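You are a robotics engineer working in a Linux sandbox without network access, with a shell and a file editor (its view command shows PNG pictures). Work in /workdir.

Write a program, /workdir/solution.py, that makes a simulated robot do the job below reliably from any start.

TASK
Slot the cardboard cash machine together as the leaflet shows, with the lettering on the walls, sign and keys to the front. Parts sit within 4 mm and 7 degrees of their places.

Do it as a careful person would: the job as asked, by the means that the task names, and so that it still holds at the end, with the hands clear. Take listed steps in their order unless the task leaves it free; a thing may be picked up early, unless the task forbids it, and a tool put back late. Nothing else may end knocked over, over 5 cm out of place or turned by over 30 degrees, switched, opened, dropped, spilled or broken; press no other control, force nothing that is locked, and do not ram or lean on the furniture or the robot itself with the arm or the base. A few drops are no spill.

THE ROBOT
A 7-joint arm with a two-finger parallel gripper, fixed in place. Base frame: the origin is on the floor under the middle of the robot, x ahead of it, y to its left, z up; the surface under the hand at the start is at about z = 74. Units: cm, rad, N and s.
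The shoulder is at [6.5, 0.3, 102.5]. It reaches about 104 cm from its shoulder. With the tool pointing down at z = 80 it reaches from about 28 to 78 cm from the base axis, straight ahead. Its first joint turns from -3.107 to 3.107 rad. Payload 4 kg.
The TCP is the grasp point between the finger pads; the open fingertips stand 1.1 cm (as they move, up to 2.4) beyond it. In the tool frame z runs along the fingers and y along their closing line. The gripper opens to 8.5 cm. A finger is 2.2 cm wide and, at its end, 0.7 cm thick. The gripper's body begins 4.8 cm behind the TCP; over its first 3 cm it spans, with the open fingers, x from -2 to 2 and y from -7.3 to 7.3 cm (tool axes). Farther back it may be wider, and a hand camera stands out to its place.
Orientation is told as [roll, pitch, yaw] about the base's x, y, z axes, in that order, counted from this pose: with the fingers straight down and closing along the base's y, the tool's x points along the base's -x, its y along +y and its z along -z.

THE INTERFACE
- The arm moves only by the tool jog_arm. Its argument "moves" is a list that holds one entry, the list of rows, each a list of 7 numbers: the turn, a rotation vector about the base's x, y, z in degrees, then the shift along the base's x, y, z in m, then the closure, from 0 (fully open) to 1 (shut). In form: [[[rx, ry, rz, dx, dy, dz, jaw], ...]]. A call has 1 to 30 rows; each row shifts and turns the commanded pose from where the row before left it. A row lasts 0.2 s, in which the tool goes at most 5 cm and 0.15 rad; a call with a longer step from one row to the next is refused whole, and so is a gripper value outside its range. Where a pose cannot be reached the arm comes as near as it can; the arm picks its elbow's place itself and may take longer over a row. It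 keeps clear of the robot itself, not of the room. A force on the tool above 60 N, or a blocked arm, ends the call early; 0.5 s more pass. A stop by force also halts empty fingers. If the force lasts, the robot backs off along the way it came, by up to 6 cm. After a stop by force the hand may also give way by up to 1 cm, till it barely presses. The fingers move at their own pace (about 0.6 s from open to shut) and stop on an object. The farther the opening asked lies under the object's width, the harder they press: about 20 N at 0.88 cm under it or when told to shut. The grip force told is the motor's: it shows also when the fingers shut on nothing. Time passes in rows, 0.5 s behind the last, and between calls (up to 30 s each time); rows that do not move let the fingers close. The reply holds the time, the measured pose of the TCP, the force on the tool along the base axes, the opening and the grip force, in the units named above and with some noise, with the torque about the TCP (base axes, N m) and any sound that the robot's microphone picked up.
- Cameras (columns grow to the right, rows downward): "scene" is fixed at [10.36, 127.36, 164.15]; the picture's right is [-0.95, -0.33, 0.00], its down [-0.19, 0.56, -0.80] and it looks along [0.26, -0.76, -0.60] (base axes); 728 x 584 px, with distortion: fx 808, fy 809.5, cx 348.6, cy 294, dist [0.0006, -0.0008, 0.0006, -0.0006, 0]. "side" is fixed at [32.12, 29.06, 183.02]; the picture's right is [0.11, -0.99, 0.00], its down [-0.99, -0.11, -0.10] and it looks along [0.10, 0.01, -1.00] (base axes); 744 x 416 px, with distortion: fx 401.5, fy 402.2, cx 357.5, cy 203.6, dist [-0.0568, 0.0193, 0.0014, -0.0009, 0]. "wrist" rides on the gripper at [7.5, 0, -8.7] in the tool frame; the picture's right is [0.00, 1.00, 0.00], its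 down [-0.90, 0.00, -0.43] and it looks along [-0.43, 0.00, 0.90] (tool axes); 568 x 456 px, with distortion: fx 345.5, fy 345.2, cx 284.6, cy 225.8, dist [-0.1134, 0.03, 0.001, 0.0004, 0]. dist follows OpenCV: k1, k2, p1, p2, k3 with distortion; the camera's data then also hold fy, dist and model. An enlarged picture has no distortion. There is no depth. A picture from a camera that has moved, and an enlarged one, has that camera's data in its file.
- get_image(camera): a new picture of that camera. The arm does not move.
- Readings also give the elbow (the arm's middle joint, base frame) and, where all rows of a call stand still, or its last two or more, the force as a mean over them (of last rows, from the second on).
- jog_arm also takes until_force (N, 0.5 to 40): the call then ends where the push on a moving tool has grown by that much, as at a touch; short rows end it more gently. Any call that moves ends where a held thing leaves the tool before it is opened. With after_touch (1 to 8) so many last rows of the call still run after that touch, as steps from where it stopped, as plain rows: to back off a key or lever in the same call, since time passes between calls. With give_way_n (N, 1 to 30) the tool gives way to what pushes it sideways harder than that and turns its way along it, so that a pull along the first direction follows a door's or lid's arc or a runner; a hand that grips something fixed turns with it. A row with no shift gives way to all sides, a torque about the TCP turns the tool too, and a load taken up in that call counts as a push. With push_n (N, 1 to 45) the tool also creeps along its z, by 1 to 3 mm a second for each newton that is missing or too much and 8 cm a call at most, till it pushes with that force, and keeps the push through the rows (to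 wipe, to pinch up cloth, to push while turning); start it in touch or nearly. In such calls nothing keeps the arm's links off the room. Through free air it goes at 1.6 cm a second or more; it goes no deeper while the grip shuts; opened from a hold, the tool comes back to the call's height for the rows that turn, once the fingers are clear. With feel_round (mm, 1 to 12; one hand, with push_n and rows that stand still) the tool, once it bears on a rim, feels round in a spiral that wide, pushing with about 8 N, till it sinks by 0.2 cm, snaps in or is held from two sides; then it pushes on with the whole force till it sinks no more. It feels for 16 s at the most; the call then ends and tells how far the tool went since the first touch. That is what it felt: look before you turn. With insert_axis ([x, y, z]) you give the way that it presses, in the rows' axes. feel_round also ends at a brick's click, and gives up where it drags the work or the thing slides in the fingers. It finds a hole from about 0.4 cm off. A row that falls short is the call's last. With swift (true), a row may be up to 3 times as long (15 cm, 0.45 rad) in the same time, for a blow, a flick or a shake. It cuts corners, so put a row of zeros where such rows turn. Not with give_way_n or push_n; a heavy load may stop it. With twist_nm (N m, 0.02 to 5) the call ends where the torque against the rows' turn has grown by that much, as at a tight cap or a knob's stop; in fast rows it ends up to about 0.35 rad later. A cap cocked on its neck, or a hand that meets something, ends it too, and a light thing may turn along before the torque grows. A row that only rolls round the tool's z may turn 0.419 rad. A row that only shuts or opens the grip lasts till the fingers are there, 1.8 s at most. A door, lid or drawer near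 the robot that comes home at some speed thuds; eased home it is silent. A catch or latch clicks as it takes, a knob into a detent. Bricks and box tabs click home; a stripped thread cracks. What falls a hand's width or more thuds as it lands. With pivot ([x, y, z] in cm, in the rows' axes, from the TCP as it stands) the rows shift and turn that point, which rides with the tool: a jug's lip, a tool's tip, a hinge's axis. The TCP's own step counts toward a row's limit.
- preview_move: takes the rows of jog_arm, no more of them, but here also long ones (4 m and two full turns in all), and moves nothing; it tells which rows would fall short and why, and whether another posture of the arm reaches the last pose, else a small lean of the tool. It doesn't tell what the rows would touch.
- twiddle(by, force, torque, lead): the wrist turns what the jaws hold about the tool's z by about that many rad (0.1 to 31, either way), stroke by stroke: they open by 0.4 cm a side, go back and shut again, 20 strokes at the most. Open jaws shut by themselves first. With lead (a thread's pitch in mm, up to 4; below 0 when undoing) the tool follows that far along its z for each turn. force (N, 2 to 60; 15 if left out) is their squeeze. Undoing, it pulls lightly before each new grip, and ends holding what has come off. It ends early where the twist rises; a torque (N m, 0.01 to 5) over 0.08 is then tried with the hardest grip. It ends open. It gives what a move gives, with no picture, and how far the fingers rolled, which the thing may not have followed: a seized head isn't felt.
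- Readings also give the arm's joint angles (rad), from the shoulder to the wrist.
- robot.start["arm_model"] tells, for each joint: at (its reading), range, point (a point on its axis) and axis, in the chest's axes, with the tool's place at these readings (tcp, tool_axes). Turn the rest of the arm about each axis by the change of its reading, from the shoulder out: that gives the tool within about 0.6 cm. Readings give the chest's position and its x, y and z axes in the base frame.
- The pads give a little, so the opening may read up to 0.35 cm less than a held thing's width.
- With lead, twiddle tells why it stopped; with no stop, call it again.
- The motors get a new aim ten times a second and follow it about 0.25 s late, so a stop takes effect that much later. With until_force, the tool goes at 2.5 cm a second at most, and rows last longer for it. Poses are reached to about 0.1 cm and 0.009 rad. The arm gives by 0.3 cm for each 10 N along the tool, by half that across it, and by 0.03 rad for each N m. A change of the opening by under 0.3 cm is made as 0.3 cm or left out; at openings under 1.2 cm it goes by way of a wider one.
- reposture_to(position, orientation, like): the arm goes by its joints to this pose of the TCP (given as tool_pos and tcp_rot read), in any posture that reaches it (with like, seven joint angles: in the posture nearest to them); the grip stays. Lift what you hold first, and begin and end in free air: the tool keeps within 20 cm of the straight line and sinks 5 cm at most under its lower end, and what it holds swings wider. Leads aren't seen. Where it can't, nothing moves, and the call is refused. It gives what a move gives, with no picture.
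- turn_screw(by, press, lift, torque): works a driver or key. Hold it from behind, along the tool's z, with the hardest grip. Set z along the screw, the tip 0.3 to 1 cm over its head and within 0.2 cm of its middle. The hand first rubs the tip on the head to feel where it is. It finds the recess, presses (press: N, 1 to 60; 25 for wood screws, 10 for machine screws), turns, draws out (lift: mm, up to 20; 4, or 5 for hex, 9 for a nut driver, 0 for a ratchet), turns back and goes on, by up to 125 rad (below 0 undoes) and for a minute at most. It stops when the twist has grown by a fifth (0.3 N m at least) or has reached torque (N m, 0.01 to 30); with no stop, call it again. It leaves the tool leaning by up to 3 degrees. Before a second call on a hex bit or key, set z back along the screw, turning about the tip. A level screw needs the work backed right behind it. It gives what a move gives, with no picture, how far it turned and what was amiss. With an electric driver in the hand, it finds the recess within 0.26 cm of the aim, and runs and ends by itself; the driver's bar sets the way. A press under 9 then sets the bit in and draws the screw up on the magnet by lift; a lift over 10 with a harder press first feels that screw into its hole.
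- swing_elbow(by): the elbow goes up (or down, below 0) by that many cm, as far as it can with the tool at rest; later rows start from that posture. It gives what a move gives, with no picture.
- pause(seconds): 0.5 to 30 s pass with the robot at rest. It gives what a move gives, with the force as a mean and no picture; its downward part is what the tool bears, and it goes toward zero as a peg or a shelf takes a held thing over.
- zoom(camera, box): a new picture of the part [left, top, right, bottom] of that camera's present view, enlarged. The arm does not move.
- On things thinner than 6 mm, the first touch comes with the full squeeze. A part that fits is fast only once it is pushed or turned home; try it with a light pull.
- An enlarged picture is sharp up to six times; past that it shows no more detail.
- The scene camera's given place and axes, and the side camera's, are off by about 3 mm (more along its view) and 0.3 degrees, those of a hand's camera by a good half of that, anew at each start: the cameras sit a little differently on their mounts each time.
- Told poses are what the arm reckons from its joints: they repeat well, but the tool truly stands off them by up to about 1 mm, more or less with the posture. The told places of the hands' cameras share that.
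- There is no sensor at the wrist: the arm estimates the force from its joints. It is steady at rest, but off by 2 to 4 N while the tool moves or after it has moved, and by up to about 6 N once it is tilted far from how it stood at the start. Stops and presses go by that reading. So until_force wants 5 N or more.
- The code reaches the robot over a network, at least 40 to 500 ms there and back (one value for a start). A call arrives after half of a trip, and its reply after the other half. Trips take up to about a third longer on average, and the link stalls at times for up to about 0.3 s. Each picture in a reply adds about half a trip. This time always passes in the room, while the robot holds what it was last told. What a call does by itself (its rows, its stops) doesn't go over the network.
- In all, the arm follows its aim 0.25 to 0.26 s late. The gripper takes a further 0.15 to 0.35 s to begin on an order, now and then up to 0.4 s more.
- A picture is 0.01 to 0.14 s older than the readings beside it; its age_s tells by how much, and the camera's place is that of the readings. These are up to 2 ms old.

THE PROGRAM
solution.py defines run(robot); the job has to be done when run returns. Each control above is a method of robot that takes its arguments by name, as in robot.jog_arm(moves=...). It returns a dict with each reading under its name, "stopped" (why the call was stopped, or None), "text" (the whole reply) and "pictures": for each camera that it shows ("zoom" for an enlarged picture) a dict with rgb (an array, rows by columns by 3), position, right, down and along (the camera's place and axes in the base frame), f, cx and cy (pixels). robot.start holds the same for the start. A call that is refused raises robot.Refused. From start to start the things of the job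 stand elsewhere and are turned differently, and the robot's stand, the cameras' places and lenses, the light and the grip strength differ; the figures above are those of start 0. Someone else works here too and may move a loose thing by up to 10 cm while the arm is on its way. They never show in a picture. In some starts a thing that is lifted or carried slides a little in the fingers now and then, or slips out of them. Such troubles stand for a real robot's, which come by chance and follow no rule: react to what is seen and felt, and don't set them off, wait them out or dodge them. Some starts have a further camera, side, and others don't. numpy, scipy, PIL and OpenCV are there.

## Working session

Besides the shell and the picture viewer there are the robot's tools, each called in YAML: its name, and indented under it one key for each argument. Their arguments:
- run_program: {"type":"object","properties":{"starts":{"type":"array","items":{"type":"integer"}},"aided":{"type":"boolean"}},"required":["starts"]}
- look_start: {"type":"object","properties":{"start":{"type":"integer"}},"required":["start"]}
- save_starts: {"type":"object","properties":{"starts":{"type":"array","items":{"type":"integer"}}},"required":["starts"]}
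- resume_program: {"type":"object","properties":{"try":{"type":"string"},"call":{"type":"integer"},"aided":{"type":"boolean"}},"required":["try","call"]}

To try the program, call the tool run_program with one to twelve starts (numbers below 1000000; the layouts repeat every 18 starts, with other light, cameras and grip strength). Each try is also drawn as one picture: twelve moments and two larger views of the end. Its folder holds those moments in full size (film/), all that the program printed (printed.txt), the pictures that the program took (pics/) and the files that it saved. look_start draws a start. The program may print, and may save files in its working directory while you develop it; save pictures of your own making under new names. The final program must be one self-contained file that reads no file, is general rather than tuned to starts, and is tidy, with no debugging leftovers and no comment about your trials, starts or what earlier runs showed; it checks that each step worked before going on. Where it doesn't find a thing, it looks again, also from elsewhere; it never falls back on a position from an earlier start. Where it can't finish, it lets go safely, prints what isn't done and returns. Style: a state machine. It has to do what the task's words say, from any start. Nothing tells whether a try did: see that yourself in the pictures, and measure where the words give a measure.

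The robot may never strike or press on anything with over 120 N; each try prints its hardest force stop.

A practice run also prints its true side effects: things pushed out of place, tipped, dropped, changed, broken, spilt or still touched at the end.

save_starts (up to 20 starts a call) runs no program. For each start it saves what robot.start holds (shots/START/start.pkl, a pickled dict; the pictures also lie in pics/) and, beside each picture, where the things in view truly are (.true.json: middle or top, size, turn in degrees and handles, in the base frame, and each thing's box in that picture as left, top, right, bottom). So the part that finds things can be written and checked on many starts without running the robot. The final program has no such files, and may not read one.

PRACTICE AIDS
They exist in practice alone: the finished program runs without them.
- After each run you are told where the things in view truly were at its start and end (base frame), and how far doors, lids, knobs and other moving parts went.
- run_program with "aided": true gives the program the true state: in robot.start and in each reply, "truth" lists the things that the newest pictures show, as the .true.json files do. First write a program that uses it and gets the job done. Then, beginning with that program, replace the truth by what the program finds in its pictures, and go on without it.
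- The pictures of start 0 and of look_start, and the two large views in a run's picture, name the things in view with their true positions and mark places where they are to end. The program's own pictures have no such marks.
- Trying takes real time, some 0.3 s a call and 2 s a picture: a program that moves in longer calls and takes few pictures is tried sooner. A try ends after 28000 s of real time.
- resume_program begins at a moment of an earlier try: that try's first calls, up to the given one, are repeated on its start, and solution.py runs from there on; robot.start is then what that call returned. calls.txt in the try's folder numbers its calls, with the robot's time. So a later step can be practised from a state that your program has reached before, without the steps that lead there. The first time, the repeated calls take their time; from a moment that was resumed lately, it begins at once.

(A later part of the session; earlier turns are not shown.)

View /workdir/v/o.png

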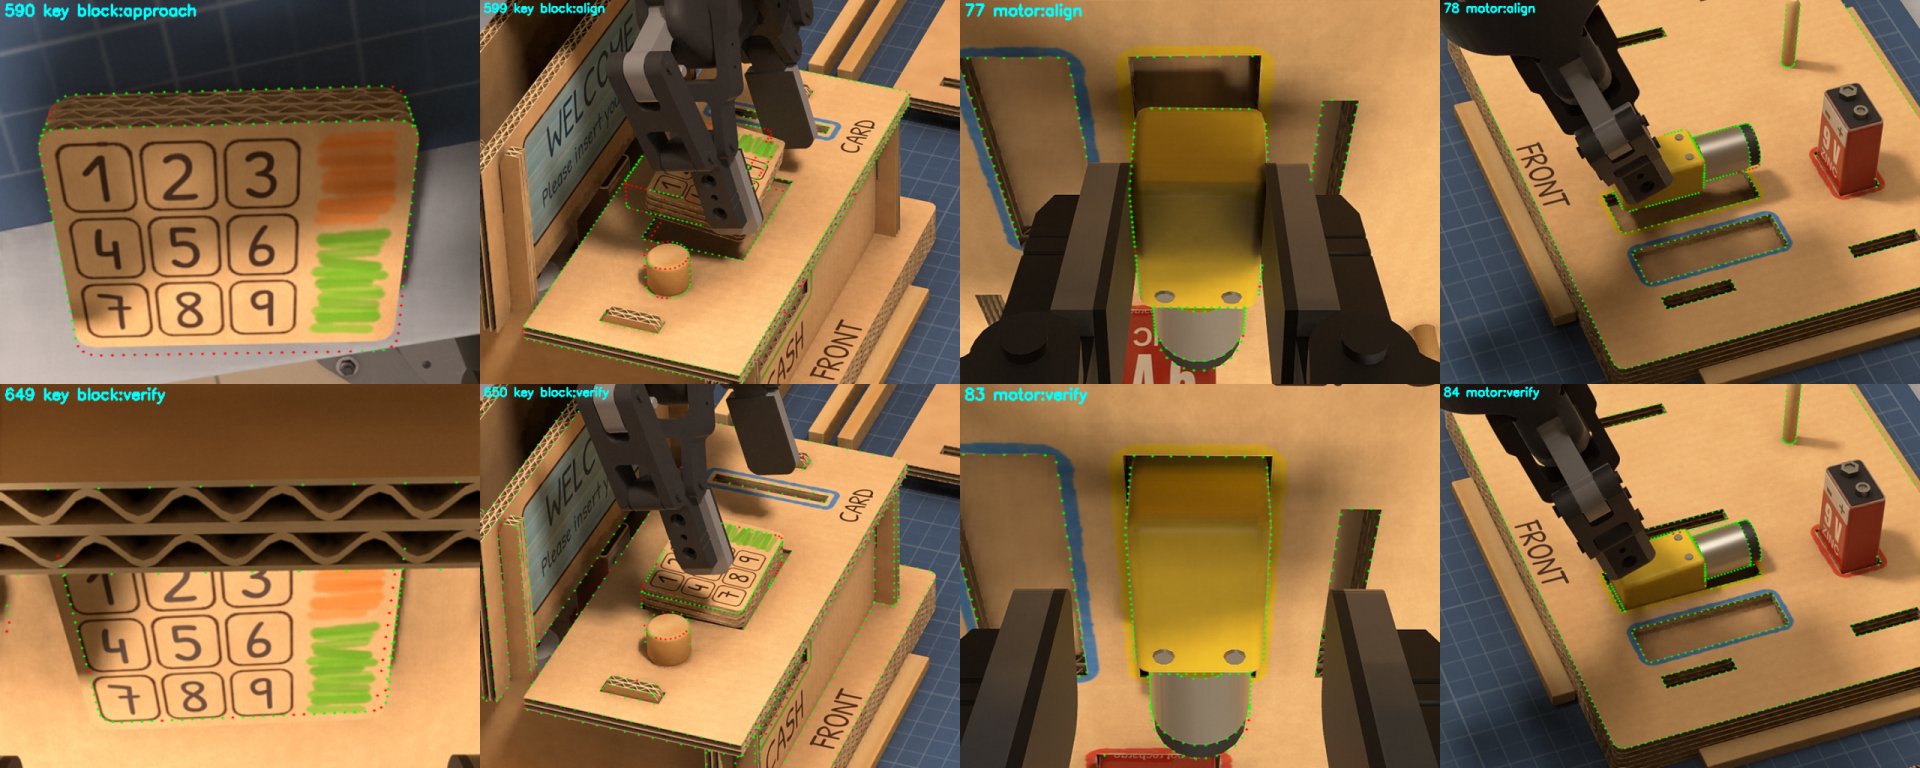

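```bash
cd /workdir && wc -l src/*.py && cat src/a_geom.py src/b_parts.py
```

```text
  288 src/a_geom.py
  207 src/b_parts.py
  195 src/c_vision.py
  209 src/d_arm.py
  104 src/e_plan.py
  135 src/e_qgrasp.py
  198 src/f_find.py
  499 src/g_job.py
    7 src/z_run.py
 1842 total
from functools import cached_property, lru_cache
from itertools import compress

import cv2
import numpy as np
from scipy.ndimage import maximum_filter1d
from scipy.optimize import least_squares
from scipy.spatial.transform import Rotation
from scipy.special import expit

# ----------------------------------------------------------------------------
# Poses (4 x 4, cm) and solids
# ----------------------------------------------------------------------------

X, Y, Z = np.eye(3)
norm = np.linalg.norm


def unit(v):
    v = np.asarray(v, float)
    return v / np.maximum(norm(v, axis=-1, keepdims=True), 1e-12)


def thinned(rows, most):
    return rows[np.linspace(0, len(rows) - 1, most).astype(int)] if len(rows) > most else rows


def pose(p=(0, 0, 0), R=None):
    T = np.eye(4)
    T[:3, 3] = p
    if R is not None:
        T[:3, :3] = R
    return T


def turn(axis, degrees):
    return Rotation.from_rotvec(unit(axis) * np.radians(degrees)).as_matrix()


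def inv(T):
    return pose(-T[:3, :3].T @ T[:3, 3], T[:3, :3].T)


def apply(T, points):
    return np.asarray(points, float) @ T[:3, :3].T + T[:3, 3]


def step(d):
    """The pose of a shift and a rotation vector, given as six numbers."""
    return pose(d[:3], Rotation.from_rotvec(d[3:]).as_matrix())


def unstep(T):
    return np.r_[T[:3, 3], Rotation.from_matrix(T[:3, :3]).as_rotvec()]


def shifted(T, d):
    return pose(d) @ T


def apart(A, B):
    """The distance (cm) and the angle (degrees) between two poses."""
    d = unstep(inv(A) @ B)
    return norm(d[:3]), np.degrees(norm(d[3:]))


def between(A, B, share):
    """The pose that lies this share of the straight way from A to B."""
    return A @ step(unstep(inv(A) @ B) * share)


def spread(shift, degrees, axes=None, pivot=(0, 0, 0)):
    """A 6 x 6 basis of likely pose errors, along and about axes through a pivot."""
    axes = np.eye(3) if axes is None else axes
    B = np.zeros((6, 6))
    B[:3, :3] = axes * np.broadcast_to(shift, 3)
    B[3:, 3:] = axes * np.radians(np.broadcast_to(degrees, 3))
    B[:3, 3:] = np.cross(pivot, B[3:, 3:].T).T
    return B


def rect(u, v, width, height):
    w, h = width / 2, height / 2
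    return [(u - w, v - h), (u + w, v - h), (u + w, v + h), (u - w, v + h)]


def circle(u, v, diameter, sides=28):
    a = np.arange(sides) * 2 * np.pi / sides
    return np.c_[u + diameter / 2 * np.cos(a), v + diameter / 2 * np.sin(a)]


def rounded(u, v, width, height, radius):
    a = np.radians([0, 30, 60, 90])
    corners = rect(u, v, width - 2 * radius, height - 2 * radius)
    return [(x + radius * np.cos(b), y + radius * np.sin(b))
            for k, (x, y) in enumerate(corners) for b in a + np.pi * (1 + k / 2)]


class Prism:
    """An outline with holes, drawn out from lo to hi along the axis 'x', 'y' or 'z'.

    The outline's coordinates are the two other axes, in alphabetical order.
    rims: which of its two ends have edges that show.
    """

    def __init__(self, axis, lo, hi, outline, holes=(), colour='card', rims=(True, True)):
        k = 'xyz'.index(axis)
        self.axes = np.eye(3)[[i for i in range(3) if i != k] + [k]]
        self.lo, self.hi, self.colour, self.rims = lo, hi, colour, rims
        starts, ends, before = [], [], []
        for i, loop in enumerate([outline, *holes]):
            a = np.array(loop, float)
            if (cv2.contourArea(a.astype(np.float32), True) > 0) != (i == 0):
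                a = a[::-1]
            starts.append(a)
            ends.append(np.roll(a, -1, 0))
            before.append(np.roll(a, 1, 0))
        self.a, self.b, before = np.vstack(starts), np.vstack(ends), np.vstack(before)
        self.out = unit((self.b - self.a)[:, ::-1] * [1, -1])
        self.out_before = unit((self.a - before)[:, ::-1] * [1, -1])
        self.low, self.high = np.r_[self.a.min(0), lo], np.r_[self.a.max(0), hi]

    def lift(self, uv, w):
        return np.c_[uv, np.broadcast_to(w, len(uv))] @ self.axes

    def encloses(self, uv):
        u, v = uv[:, :1], uv[:, 1:2]
        (au, av), (bu, bv) = self.a.T, self.b.T
        crossing = ((av > v) != (bv > v)) & (u < au + (v - av) * (bu - au) / (bv - av + 1e-12))
        return crossing.sum(1) % 2 == 1

    def gaps(self, points):
        """The distance of each point from the solid, negative inside it."""
        p = points @ self.axes.T
        e = self.b - self.a
        d = p[:, None, :2] - self.a
        t = np.clip((d * e).sum(2) / (e * e).sum(1), 0, 1)
        side = norm(d - t[..., None] * e, axis=2).min(1) * np.where(self.encloses(p), -1, 1)
        cap = np.maximum(self.lo - p[:, 2], p[:, 2] - self.hi)
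        return np.hypot(side.clip(0), cap.clip(0)) + np.minimum(np.maximum(side, cap), 0)

    def blocks(self, points, eye):
        """Whether the solid lies between each point and the eye."""
        p = points @ self.axes.T
        d = self.axes @ eye - p
        d[np.abs(d) < 1e-9] = 1e-9
        t = np.sort([(self.low + 0.01 - p) / d, (self.high - 0.01 - p) / d], 0)
        t0, t1 = t[0].max(1).clip(0.04 / norm(d, axis=1)), t[1].min(1).clip(None, 1)
        hit = t0 < t1
        if hit.any():
            s = p[hit, :2] + t0[hit, None] * d[hit, :2]
            r = (t1 - t0)[hit, None] * d[hit, :2]
            e, g = self.b - self.a, self.a - s[:, None]
            det = r[:, :1] * e[:, 1] - r[:, 1:] * e[:, 0] + 1e-12
            along = (g[..., 0] * e[:, 1] - g[..., 1] * e[:, 0]) / det
            on = (g[..., 0] * r[:, 1:] - g[..., 1] * r[:, :1]) / det
            hit[hit] = self.encloses(s) | ((along > 0) & (along < 1) & (on > 0) & (on < 1)).any(1)
        return hit

    def edges(self, spacing):
        """Points on the convex edges, each with its direction and its two faces' normals."""
        rows = []
        up = self.axes[2]
        a0, a1 = self.lift(self.a, self.lo), self.lift(self.a, self.hi)
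        run, out = self.lift(self.b - self.a, 0), self.lift(self.out, 0)
        before = self.lift(self.out_before, 0)
        for i in range(len(self.a)):
            lines = list(compress([(a0[i], run[i], -up, out[i]), (a1[i], run[i], up, out[i])], self.rims))
            if before[i] @ run[i] < 0:
                lines.append((a0[i], a1[i] - a0[i], before[i], out[i]))
            for start, d, n1, n2 in lines:
                n = max(1, round(norm(d) / spacing))
                rows += [(start + d * (j + 0.5) / n, unit(d), n1, n2) for j in range(n)]
        return np.array(rows)

    def skin(self, spacing):
        """Points on the faces, each with its normal."""
        n = np.maximum(2, np.round((self.high - self.low) / spacing)).astype(int)
        u, v, w = (self.low[i] + (np.arange(n[i]) + 0.5) / n[i] * (self.high - self.low)[i]
                   for i in range(3))
        uv = np.stack(np.meshgrid(u, v), -1).reshape(-1, 2)
        uv = uv[self.encloses(uv)]
        rows = [(p, s * self.axes[2]) for h, s in ((self.lo, -1), (self.hi, 1))
                for p in self.lift(uv, h)]
        ends = np.cumsum(norm(self.b - self.a, axis=1))
        for s in np.arange(spacing / 2, ends[-1], spacing):
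            i = np.searchsorted(ends, s)
            at = self.b[i] - unit(self.b[i] - self.a[i]) * (ends[i] - s)
            rows += [(np.r_[at, h] @ self.axes, np.r_[self.out[i], 0] @ self.axes) for h in w]
        return np.array(rows)


def box(x, y, z, colour='card'):
    return Prism('z', z[0], z[1], rect(np.mean(x), np.mean(y), np.ptp(x), np.ptp(y)), colour=colour)


def soft_box(middle, size, radius, colour):
    """The three prisms that make up a box with rounded edges."""
    return [Prism(axis, middle[k] - size[k] / 2 + radius, middle[k] + size[k] / 2 - radius,
                  rounded(*np.delete(middle, k), *np.delete(size, k), radius), colour=colour, rims=(False, False))
            for k, axis in enumerate('xyz')]


class Shape:
    """A rigid body made of prisms. Each prism in `paint` colours the surface within it."""

    def __init__(self, *prisms, spacing=0.3, paint=()):
        self.prisms, self.spacing, self.paint = prisms, spacing, paint
        self.corners = np.vstack([p.lift(p.a, h) for p in prisms for h in (p.lo, p.hi)])
        self.low, self.high = self.corners.min(0), self.corners.max(0)

    @cached_property
    def edges(self):
        return np.vstack([self.exposed(p, p.edges(self.spacing)) for p in self.prisms])

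    @cached_property
    def skin(self):
        """Points on the surface with their normals, and the names of their colours."""
        skins = [self.exposed(p, p.skin(2 * self.spacing)) for p in self.prisms]
        rows = np.vstack(skins)
        colours = np.array([p.colour for p, s in zip(self.prisms, skins) for _ in s], object)
        for patch in self.paint:
            colours[patch.gaps(rows[:, 0]) < 0] = patch.colour
        return rows, colours

    def exposed(self, prism, rows):
        for other in self.prisms:
            if other is not prism:
                rows = rows[other.gaps(rows[:, 0]) > -0.01]
        return rows

    def gaps(self, T, points, within=2.0):
        """The points' distances from the body at the pose T, told up to a limit."""
        p = apply(inv(T), points)
        gap = np.full(len(p), within)
        close = np.flatnonzero(((p > self.low - within) & (p < self.high + within)).all(1))
        for prism in self.prisms if len(close) else ():
            q = p[close] @ prism.axes.T
            near = close[((q > prism.low - within) & (q < prism.high + within)).all(1)]
            if len(near):
                gap[near] = np.minimum(gap[near], prism.gaps(p[near]))
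        return gap

    def blocks(self, T, points, eye):
        back = inv(T)
        p, eye = apply(back, points), apply(back, eye)
        lowest, highest = np.minimum(p.min(0), eye), np.maximum(p.max(0), eye)
        if (lowest > self.high).any() or (highest < self.low).any():
            return np.zeros(len(p), bool)
        return np.any([prism.blocks(p, eye) for prism in self.prisms], 0)


class Group:
    """Several bodies, each a shape with its pose, taken as one."""

    def __init__(self, bodies):
        self.bodies = list(bodies)
        self.edges = np.vstack([shape.edges @ T[:3, :3].T + np.outer([1, 0, 0, 0], T[:3, 3])
                                for shape, T in self.bodies])

    def blocks(self, T, points, eye):
        return np.any([shape.blocks(T @ at, points, eye) for shape, at in self.bodies], 0)


class Obstacles:
    """Bodies that a moving shape has to keep clear of."""

    def __init__(self, bodies):
        self.bodies = list(bodies)
        self.points = Group(self.bodies).edges[:, 0]
        corners = [apply(T, shape.corners) for shape, T in self.bodies]
        self.low, self.high = (np.array([f(c, 0) for c in corners]) for f in (np.min, np.max))

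    def gap(self, shape, T, within):
        """The least distance of the shape at the pose T from them, told up to a limit."""
        corners = apply(T, shape.corners)
        low, high = corners.min(0) - within, corners.max(0) + within
        near = self.points[((self.points > low) & (self.points < high)).all(1)]
        gap = shape.gaps(T, near, within).min(initial=within)
        for i in np.flatnonzero(((self.high > low) & (self.low < high)).all(1)):
            body, at = self.bodies[i]
            gap = min(gap, body.gaps(at, corners, within).min())
        return gap

    def gaps(self, points, within):
        """The points' distances from them, told up to a limit."""
        flat = points.reshape(-1, 3)
        return np.min([shape.gaps(T, flat, within) for shape, T in self.bodies], 0).reshape(points.shape[:-1])

# ----------------------------------------------------------------------------
# The kit. Its frame: origin in the middle of the base's top, x to the back,
# y to the left. Each part has these axes when it sits in its place.
# ----------------------------------------------------------------------------

MAT, TABLE = -1.8, -2.6
BOARD = 0.3


def notch(u, edge, end, width=0.68):
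    """A slot with a flared mouth, for an outline that runs along `edge` toward lower u."""
    w, flare = width / 2, edge + 0.5 * np.sign(end - edge)
    return [(u + w + 0.2, edge), (u + w, flare), (u + w, end),
            (u - w, end), (u - w, flare), (u - w - 0.2, edge)]


def tab(u, edge, end, width):
    """A tab with cut corners, for an outline that runs along `edge` toward lower u."""
    w, cut = width / 2, end - 0.4 * np.sign(end - edge)
    return [(u + w, edge), (u + w, cut), (u + w - 0.2, end),
            (u - w + 0.2, end), (u - w, cut), (u - w, edge)]


def cross_wall(height, slots, holes=()):
    h = height / 2
    outline = [(10.2, -h), *notch(8.5, -h, slots - h), *notch(-8.5, -h, slots - h),
               (-10.2, -h), (-10.2, h), (10.2, h)]
    return Shape(Prism('x', -BOARD, BOARD, outline, holes))


BASE_SLOTS = [rect(x, y, 3.06, 0.65) for x in (-4.2, 4.2) for y in (-8.5, 8.5)] \
    + [rect(-2.25, y, 5.06, 0.65) for y in (6.8, -0.45)]
POCKETS = {'red': (4.5, -4.03, 1.82, 2.75), 'yellow': (-2.82, -3.15, 6.3, 2.31),
           'blue': (-2.82, -6.35, 6.3, 1.92)}
PEG = (4.8, 3.0)
BASE = Shape(Prism('z', -0.6, 0, rounded(0, 0, 17.65, 22.43, 0.5),
                   BASE_SLOTS + [rect(*p) for p in POCKETS.values()]),
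             Prism('z', 0, 3.6, circle(*PEG, 0.6, 16), rims=(True, False)))
BASE.edges = BASE.edges[BASE.edges[:, 0, 2] > -0.01]

BATTERY = Shape(Prism('z', -2.38, 2.0, rounded(0, 0, 1.7, 2.6, 0.2), colour='red'),
                *(Prism('z', 2.0, 2.4, circle(0, y, 0.7, 12), colour='any', rims=(False, False))
                  for y in (-0.65, 0.65)), spacing=0.15, paint=[box((-1, 1), (-2, 2), (1, 3), 'any')])
MOTOR = Shape(*soft_box((-1.26, 0, 0), (3.63, 2.2, 1.9), 0.2, 'yellow'),
              Prism('x', 0.555, 2.63, circle(0, 0, 1.92), colour='metal'),
              Prism('x', 2.63, 3.08, circle(0, 0, 1.92), colour='metal', rims=(False, True)), spacing=0.15)
ROLL = Shape(Prism('z', -1.5, 1.5, circle(0, 0, 2.43), [circle(0, 0, 0.8, 16)], 'white'), spacing=0.15)
SLEEVE = Shape(Prism('z', -2.7, 2.7, rect(0, 0, 6.2, 1.8), [rect(0, 0, 5.15, 0.55)]), spacing=0.2,
               paint=[box((-4, 4), (-1, 1), (2.65, 3), 'blue')])
MONEY = Shape(box((-4, 4), (-2.6, 2.6), (-0.6, 0.6), 'mint'), spacing=0.2,
              paint=[box((-0.8, 0.8), (-3, 3), (-1, 1), 'any')])
KEYS = Shape(Prism('z', -0.6, 0.6, rounded(0, 0, 4.4, 5.6, 0.3)), spacing=0.2,
             paint=[box((-1.9, 0.3), (-2.5, -1.5), (0.55, 1), 'green')])
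BEARER = Shape(Prism('y', -BOARD, BOARD, [
    (3.6, 2.6), *notch(2.2, 2.6, 0.65, 0.66), *notch(-2.2, 2.6, 0.65, 0.66), (-3.6, 2.6),
    (-3.6, -1.4), *tab(0, -1.4, -2.55, 5.0)[::-1], (3.6, -1.4)]), spacing=0.15)
ROLLER = Shape(Prism('y', -4.4, 4.4, circle(0, 0, 0.6, 16)), Prism('y', -3.15, 3.15, circle(0, 0, 1.66)),
               *(Prism('y', y - 0.42, y + 0.42, circle(0, 0, 1.8), colour='red')
                 for y in 1.22 * np.arange(-2, 3)), spacing=0.2)
SIDE = Shape(Prism('y', -BOARD, BOARD, np.add((0, -6.92), [
    (7.8, 14), *notch(6.6, 14, 11), *tab(4.8, 14, 15, 1.6), *notch(3, 14, 11), (1.8, 14), (1.8, 6),
    *tab(-2.5, 6, 7, 2.4), *notch(-6.6, 6, 3), (-7.8, 6), (-7.8, 0),
    *tab(-4.2, 0, -1.15, 3)[::-1], *tab(4.2, 0, -1.15, 3)[::-1], (7.8, 0)])), spacing=0.2)
FRONT = cross_wall(6, 3, [rect(3.2, 0.48, 5.8, 0.75)])
BACK = cross_wall(14, 11)
SCREEN = cross_wall(8, 5)
KNOB = (0.2, 5.8)
DECK_HOLES = [rect(0.65, y, 2.52, 0.74) for y in (-8.5, 8.5)] + [rect(0.35, -6.35, 5.2, 0.5)]
DECK = Shape(Prism('z', -0.3, 0.3, rect(0, 0, 9.3, 20.4), DECK_HOLES + [rect(0.15, 0.5, 4.52, 5.72)]),
             Prism('z', 0.3, 1.8, circle(*KNOB, 1.8)))
CARD = Shape(Prism('y', -0.15, 0.15, [(-2.5, 4.1), (2.5, 4.1), *tab(0, 0, -4.1, 5)[1:-1]], colour='purple'),
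             spacing=0.15)
ROOF = Shape(Prism('z', -0.3, 0.3, rect(0, 0, 5.8, 20.4),
                   [rect(0, y, 1.72, 0.74) for y in (-8.5, 8.5)] + [rect(0, 0, 0.65, 4.05)]))
SIGN = Shape(Prism('x', -BOARD, BOARD, [(4.5, -1.12), *tab(0, -1.12, -2.27, 4), (-4.5, -1.12),
                                        (-4.5, 2.28), (4.5, 2.28)], colour='orange'), spacing=0.2)


def rails(x, y, axis, length, gap=0.36):
    """The two low rails between which a panel stands."""
    spans = [((-length / 2, length / 2), s * np.array([gap, gap + 0.8])) for s in (-1, 1)]
    return [box(x + np.array(u), y + np.array(v), (MAT, MAT + 0.9))
            for u, v in (s if axis == 'x' else s[::-1] for s in spans)]


FIXTURES = Shape(
    box((-8.8, 8.8), (-11.2, 11.2), (MAT, -0.6)),
    *(box((s * 8.85, s * 9.7), (-6.6, 6.6), (MAT, -0.9)) for s in (-1, 1)),
    *(box((-5.2, 5.2), (s * 11.25, s * 12.1), (MAT, -0.9)) for s in (-1, 1)),
    *(r for x in (0, 5, 10) for r in rails(x, -29, 'y', 16.4)),
    *(r for y in (25.3, 29.5) for r in rails(-15, y, 'x', 5.8)),
    *(r for y in (34, 38.5) for r in rails(-12, y, 'x', 12.5)),
    *rails(-6.1, 19, 'y', 7.2), *rails(-15.4, -32.4, 'x', 4, 0.2),
    *(box((x - 0.85, x + 0.85), (y - 0.3, y + 0.3), (MAT, 0)) for x in (-18, -13) for y in (13.7, 21.3)),
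    spacing=0.6)
CUTTING_MAT = Shape(box((-21.3, 12.1), (-40.9, 40.7), (TABLE, MAT)), spacing=0.6)
ROOM = Shape(box((-40, 60), (-90, 90), (TABLE - 5, TABLE)),
             Prism('y', -22, 24, [(17, TABLE), (30, 30), (45, TABLE)]), spacing=3)


def faces(axes, size, middle=(0, 0, 0)):
    """Pinches across a block. A pinch is the prism between the pads, with its pose on the part."""
    return [(Prism('xyz'[k], -size[k] / 2, size[k] / 2, rect(0, 0, *np.delete(size, k) - 0.2)), pose(middle))
            for k in map('xyz'.index, axes)]


def diameters(diameter, height, middle=(0, 0, 0)):
    """Pinches across an upright cylinder."""
    prism = Prism('y', -diameter / 2, diameter / 2, rect(0, 0, 0.3, height - 0.2))
    return [(prism, pose(middle, turn(Z, a))) for a in range(0, 180, 20)]


class Part:
    """A part of the kit.

    place: where its middle belongs. entry: how far above that it begins to engage.
    play: how far it may be off along x and y and still go in. hosts: the parts that take it.
    rack: where the kit has it standing, if it has a rack. pinches: how it can be held, by
    default by its faces. twins: turns that leave it the same. shy: how far to the front
    of its place it comes down, to pass a wall. detour: a way in that spares the arm's reach.
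    """

    def __init__(self, name, shape, place, entry, play, hosts=(), rack=None, pinches=None,
                 twins=(np.eye(3),), shy=0.0, detour=None):
        self.name, self.shape, self.place, self.play, self.hosts = name, shape, pose(place), play, hosts
        self.rack = None if rack is None else pose(rack)
        self.pinches = pinches or [(shape.prisms[0], np.eye(4))]
        self.twins, self.shy = [pose(R=R) for R in twins], shy
        self.ways = [np.array([*way, (0, 0, 0)], float) for way in ([(0, 0, entry)], detour) if way]


HALF_TURNS = [turn(Z, 0), turn(Z, 180)]
ALL_TURNS = [turn(Z, a) @ turn(X, b) for a in range(0, 360, 60) for b in (0, 180)]
BEARERS, SIDES = ('right bearer', 'left bearer'), ('right side wall', 'left side wall')

# In the order of the leaflet.
PARTS = [
    Part('battery', BATTERY, (*POCKETS['red'][:2], 1.8), 0.6, (0.08, 0.08),
         pinches=faces('xy', (1.7, 2.6, 4.4), (0, 0, -0.2)), twins=HALF_TURNS),
    Part('motor', MOTOR, (*POCKETS['yellow'][:2], 0.35), 0.6, (0.08, 0.08),
         pinches=faces('yz', (3.5, 2.2, 1.9), (-1.25, 0, 0))),
    Part('receipt roll', ROLL, (*PEG, 1.5), 4.0, (0.2, 0.2), pinches=diameters(2.4, 3), twins=ALL_TURNS),
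    Part('card sleeve', SLEEVE, (*POCKETS['blue'][:2], 2.1), 0.6, (0.08, 0.08),
         pinches=faces('xy', (6.2, 1.8, 5.4)), twins=HALF_TURNS),
    *(Part(name, BEARER, (-2.25, y, 1.4), 1.15, (0.18, 0.07), rack=(-15, rack, MAT + 2.55))
      for name, y, rack in zip(BEARERS, (-0.45, 6.8), (25.3, 29.5))),
    *(Part(f'{name} roller', ROLLER, (x, 3.175, 2.35), 1.95, (0.15, 0.12), BEARERS, (rack, 17.5, -0.3),
           faces('x', (1.8, 5.8, 0.5))) for name, x, rack in (('back', -0.05, -18), ('front', -4.45, -13))),
    Part('money', MONEY, (-2.1, 3.175, 3.85), 0.75, (0.15, 0.15), pinches=faces('xy', (8, 5.2, 1.2)),
         twins=HALF_TURNS),
    *(Part(name, SIDE, (0, y, 6.92), 1.15, (0.18, 0.07), rack=(-12, rack, MAT + 8.07))
      for name, y, rack in zip(SIDES, (-8.5, 8.5), (34, 38.5))),
    Part('front wall', FRONT, (-6.6, 0, 3), 6, (0.15, 0.15), SIDES, (0, -29, MAT + 3)),
    Part('back wall', BACK, (6.6, 0, 7), 14, (0.15, 0.15), SIDES, (10, -29, MAT + 7),
         detour=[(-2.4, 0, 15), (-2.4, 0, 12), (0, 0, 5.5)]),
    Part('screen', SCREEN, (3, 0, 10), 8, (0.15, 0.15), SIDES, (5, -29, MAT + 4)),
    Part('deck', DECK, (-3.15, 0, 6.3), 1.0, (0.15, 0.09), SIDES, (5.8, 28.5, -0.3),
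         diameters(1.8, 1.4, (*KNOB, 1)), shy=1.0),
    Part('card', CARD, (-2.82, -6.35, 3.9), 6.8, (0.12, 0.11), ('deck',), (-15.4, -32.4, MAT + 4.1)),
    Part('key block', KEYS, (-3, 0.5, 6.9), 0.3, (0.08, 0.08), ('deck',), pinches=faces('xy', (4.4, 5.6, 1.2))),
    Part('roof', ROOF, (4.8, 0, 14.3), 1.0, (0.18, 0.09), SIDES, (-6.7, -29, -0.3), faces('x', (5.8, 20.4, 0.6))),
    Part('sign', SIGN, (4.8, 0, 15.72), 1.15, (0.07, 0.18), ('roof',), (-6.1, 19, MAT + 2.27)),
]


# ----------------------------------------------------------------------------
# The hand, in the tool's frame
# ----------------------------------------------------------------------------

OPEN = 8.5


def tip(width):
    """How far the fingertips stand beyond the TCP at this opening."""
    return np.sqrt(5.75 ** 2 - (3.7 - (OPEN - width) / 2) ** 2) - 3.3


def pad_prisms(width):
    t = tip(width)
    outline = [(-1.1, t - 3.75), (1.1, t - 3.75), *rounded(0, t - 1, 2.2, 2, 0.37)[8:]]
    return [Prism('y', *sorted((s * width / 2, s * (width / 2 + 0.64))), outline) for s in (-1, 1)]


def finger_prisms(width):
    h, t = width / 2, tip(width)
    link = np.array([(h + 0.1, t - 3.8), (h + 1.4, t - 3.8), (h + 1.4, t - 4.7), (2, -8), (0.6, -8),
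                     (h + 0.1, t - 4.8)])
    outer = np.array([(h + 0.7, t - 3.7), (h + 2.9, t - 4.3), (h + 3.2, t - 4.9), (6.8, t - 9),
                      (6.5, t - 10.3), (3, -9), (h + 0.7, t - 5.2)])
    rib = np.array(rect(h + 1.0, t - 2.4, 0.8, 3.6))
    return pad_prisms(width) + [Prism('x', -x, x, outline * (s, 1)) for s in (-1, 1)
                                for x, outline in ((0.8, rib), (1.7, link), (1.2, outer))]


PALM = [Prism('x', -2, 2, [(-2.2, -4.8), (2.2, -4.8), (4.2, -8), (4.2, -10.2), (-4.2, -10.2), (-4.2, -8)]),
        Prism('z', -33, -10.1, circle(0, 0, 8, 12)), box((-5.4, -3), (-1.7, 1.7), (-12, -8.2)),
        box((3, 7.7), (-4.6, 4.6), (-16.5, -14))]
LENS = box((3.5, 9.8), (-1.7, 1.7), (-12.2, -8.2))


@lru_cache(None)
def hand(width, lens=True):
    return Shape(*finger_prisms(width), *PALM, *[LENS] * lens)


PADS = Shape(*pad_prisms(OPEN), spacing=0.15)
```

```bash
cd /workdir && cat src/c_vision.py
```

```text
# ----------------------------------------------------------------------------
# Pictures, and fitting shapes to their edges
# ----------------------------------------------------------------------------

class View:
    """A picture with its camera. `mount` corrects the camera's told pose."""

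    def __init__(self, picture, mount=None, hand=()):
        axes = np.array([picture[k] for k in ('right', 'down', 'along')], float).T
        self.told = pose(picture['position'], Rotation.from_matrix(axes).as_matrix())
        self.T = self.told if mount is None else self.told @ mount
        self.f = np.array([picture['f'], picture.get('fy', picture['f'])])
        self.centre = np.array([picture['cx'], picture['cy']])
        self.dist = picture.get('dist')
        self.rgb = cv2.GaussianBlur(np.asarray(picture['rgb'], np.float32), (0, 0), 0.7)
        self.size = np.array(self.rgb.shape[1::-1])
        self.hand = list(hand)

    @property
    def eye(self):
        return self.T[:3, 3]

    def project(self, points, T=None):
        p = apply(inv(self.T if T is None else T), points)
        xy = p[..., :2] / np.maximum(p[..., 2:], 1e-3)
        if self.dist is not None:
            k1, k2, p1, p2 = self.dist[:4]
            x, y = xy[..., 0], xy[..., 1]
            r2 = np.minimum(x * x + y * y, 2.0)
            xy = xy * (1 + k1 * r2 + k2 * r2 * r2)[..., None] + np.stack(
                [2 * p1 * x * y + p2 * (r2 + 2 * x * x), p1 * (r2 + 2 * y * y) + 2 * p2 * x * y], -1)
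        return xy * self.f + self.centre

    def onto(self, pixels, height):
        """The points at this height that the pixels show."""
        xy = (np.reshape(pixels, (-1, 2)) - self.centre) / self.f
        if self.dist is not None:
            xy = cv2.undistortPoints(xy[:, None], np.eye(3), np.array(self.dist, float))[:, 0]
        rays = np.c_[xy, np.ones(len(xy))] @ self.T[:3, :3].T
        return self.eye + rays * ((height - self.eye[2]) / rays[:, 2:])

    def shows(self, pixels, margin=3):
        return ((pixels > margin) & (pixels < self.size - 1 - margin)).all(-1)

    def sample(self, pixels, image=None):
        at = np.asarray(pixels, np.float32)
        return cv2.remap(self.rgb if image is None else image, at[..., 0], at[..., 1],
                         cv2.INTER_LINEAR, borderMode=cv2.BORDER_REPLICATE)

    def sees(self, points, bodies):
        """Which points are in the picture and hidden neither by a body nor by the hand."""
        seen = self.shows(self.project(points))
        for shape, T in [*bodies, *self.hand]:
            if seen.any():
                seen[seen] = ~shape.blocks(T, points[seen], self.eye)
        return seen


class Edges:
    """The picture's contrast across each visible edge point of a shape."""

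    def __init__(self, view, shape, T, basis, bodies, most):
        self.view = view
        p, along, n1, n2 = shape.edges.transpose(1, 0, 2)
        to_eye = unit(apply(inv(T), view.eye) - p)
        f1, f2 = (n1 * to_eye).sum(1), (n2 * to_eye).sum(1)
        outline = f1 * f2 < 0
        crease = (np.minimum(f1, f2) > 0.12) & ((n1 * n2).sum(1) < 0.75)
        i = np.flatnonzero((outline | crease) & (np.abs((along * to_eye).sum(1)) < 0.97))
        i = thinned(i[view.shows(view.project(apply(T, p[i])))], 3 * most)
        i = thinned(i[view.sees(apply(T, p[i]), [(shape, T), *bodies])], most)
        self.points = p[i]
        if not len(i):
            return
        self.pixels = view.project(apply(T, self.points))
        tangent = view.project(apply(T, self.points + 0.1 * along[i])) - self.pixels
        self.normals = unit(tangent[:, ::-1] * [1, -1])
        outward = view.project(apply(T, self.points + 0.05 * (n1 + n2)[i])) - self.pixels
        self.normals *= np.where((outward * self.normals).sum(1) < 0, -1, 1)[:, None]
        self.slopes = np.stack([self.offsets(T @ step(b * 0.05), self.pixels) / 0.05
                                for b in basis.T], 1)
        magnification = view.f[0] / norm(apply(T, self.points) - view.eye, axis=1)
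        self.noise = np.hypot(0.5, 0.01 * magnification)
        self.blur = max(1.0, self.noise.mean())
        self.reach = int(np.clip(3 * np.percentile(norm(self.slopes, axis=1), 90), 6 * self.blur, 90))
        line = self.pixels[:, None] + np.arange(-self.reach - 1, self.reach + 2)[:, None] \
            * self.normals[:, None]
        profile = np.mean([view.sample(line + s * tangent[:, None]) for s in (-1, -0.5, 0, 0.5, 1)], 0)
        change = norm(profile[:, 2:] - profile[:, :-2], axis=2)
        self.contrast = change / (profile[:, 1:-1].mean(2) + 60) * view.shows(line[:, 1:-1], 1)
        self.response = self.contrast / (self.contrast + 0.12)

    def offsets(self, T, pixels):
        return ((self.view.project(apply(T, self.points)) - pixels) * self.normals).sum(1)

    def score(self, trials, blur):
        """The summed response for each trial error of the pose."""
        r = self.response
        if blur > 1:
            r = cv2.GaussianBlur(maximum_filter1d(r, int(blur) | 1, axis=1), (0, 1), blur / 2)
        at = np.clip(np.rint(self.slopes @ trials.T) + self.reach, 0, 2 * self.reach).astype(int)
        return np.take_along_axis(r, at, 1).sum(0)

    def peaks(self, expected, width):
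        """The offset and the strength of the best edge near each expected offset."""
        c = self.contrast
        left, mid, right = c[:, :-2], c[:, 1:-1], c[:, 2:]
        at = np.arange(1, 2 * self.reach) - self.reach \
            + 0.5 * (left - right) / np.minimum(left - 2 * mid + right, -1e-6)
        strength = self.response[:, 1:-1] * ((mid >= left) & (mid > right) & (mid > 0.035))
        worth = strength * np.exp(-0.5 * ((at - expected[:, None]) / width) ** 2)
        rows, best = np.arange(len(c)), worth.argmax(1)
        return at[rows, best], worth[rows, best]


class Fit:
    """A shape's pose, refined from a guess so that its edges meet those in the views.

    basis: the guess's likely errors, in the shape's frame (see spread).
    support: the share of the visible edge points that found an edge. merit: how well they did.
    doubt: what is left of the basis after the fit.
    """

    def __init__(self, shape, guess, basis, views, bodies=(), most=260):
        self.T, self.support, self.merit, self.count, self.doubt = guess, 0.0, 0.0, 0, basis
        self.matches = []
        total = np.zeros(basis.shape[1])
        for scale in (1.0, 0.25, 0.0):
            sets = [Edges(v, shape, self.T, basis * max(scale, 0.05), bodies, most) for v in views]
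            sets = [s for s in sets if len(s.points)]
            if not sets:
                return
            u = self.search(sets, total, scale) if scale else np.zeros_like(total)
            u = self.settle(sets, u, total, max(scale, 0.05), basis)
            total += u * max(scale, 0.05)
            self.T = self.T @ step(basis @ u * max(scale, 0.05))

    @staticmethod
    def search(sets, total, scale):
        """Sample poses, ever closer round the best ones."""
        rng = np.random.default_rng(0)
        count = sum(len(s.points) for s in sets)
        size = np.median(np.concatenate([norm(s.slopes, axis=1) for s in sets]))
        best = np.zeros((1, len(total)))
        for width in (1.2, 0.5, 0.22, 0.1, 0.05):
            trials = best[rng.integers(len(best), size=700)] + width * rng.normal(size=(700, len(total)))
            trials = np.vstack([best, trials])
            score = sum(s.score(trials, 0.4 * width * size) for s in sets) / count
            score -= 0.004 * ((total + scale * trials) ** 2).sum(1)
            best = trials[np.argsort(-score)[:24 if width > 0.2 else 6]]
        return best[0]

    def settle(self, sets, u, total, scale, basis):
        """Weighted least squares on the nearest edges. Each view may see the shape a little fat."""
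        n = len(u)
        own = np.repeat(np.eye(len(sets)), [len(s.points) for s in sets], 0)
        noise = np.concatenate([s.noise for s in sets])
        slopes = np.hstack([np.vstack([s.slopes for s in sets]), own * noise[:, None]])
        trust = 1 / noise ** 2 / (own @ np.maximum(1, own.sum(0) / 50))
        prior = np.r_[np.full(n, scale), np.ones(len(sets))]
        u = np.r_[u, np.zeros(len(sets))]
        for width in (2.5, 1.8, 1.3, 1.3, 1.3):
            expected = np.split(slopes @ u, np.cumsum(own.sum(0)).astype(int)[:-1])
            found = [s.peaks(e, width * s.blur) for s, e in zip(sets, expected)]
            at, worth = (np.concatenate(v) for v in zip(*found))
            weighted = slopes.T * worth * trust
            hessian = weighted @ slopes + np.diag(prior ** 2)
            u = np.linalg.solve(hessian, weighted @ at - np.r_[scale * total, np.zeros(len(sets))])
        self.count, self.support, self.merit = len(at), np.mean(worth > 0.15), worth.mean()
        self.doubt = basis * scale @ np.linalg.cholesky(np.linalg.inv(hessian)[:n, :n])
        self.matches = [(s.view, s.points, s.pixels + s.normals * a[:, None], s.normals, w)
                        for s, (a, w) in zip(sets, found)]
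        return u[:n]


def calibrate(sightings, T, pads):
    """The base's pose and the correction of the hand camera's mount.

    sightings: (view, fit) of the base from several sides; pads: (view, fit, tool pose).
    """
    def error(view, fit, body, mount, shift, degrees):
        d = unstep(inv(fit.T) @ view.T @ inv(view.told @ mount) @ body)
        noise = np.hstack([fit.doubt, spread(shift, degrees, pivot=apply(inv(fit.T), view.eye))])
        return np.linalg.solve(np.linalg.cholesky(noise @ noise.T), d)

    def misfit(d):
        body, mount = T @ step(d[:6]), step(d[6:])
        return np.concatenate([*(error(v, f, body, mount, 0.05, 0.06) for v, f in sightings),
                               *(error(v, f, tool, mount, 0.015, 0.1) for v, f, tool in pads),
                               unstep(body)[3:5] / 0.0005, d[6:9] / 0.3, d[9:] / 0.005])

    d = least_squares(misfit, np.zeros(12), loss='soft_l1', f_scale=2, x_scale=[1, 1, 1, .03, .03, .03] * 2).x
    return T @ step(d[:6]), step(d[6:])
```

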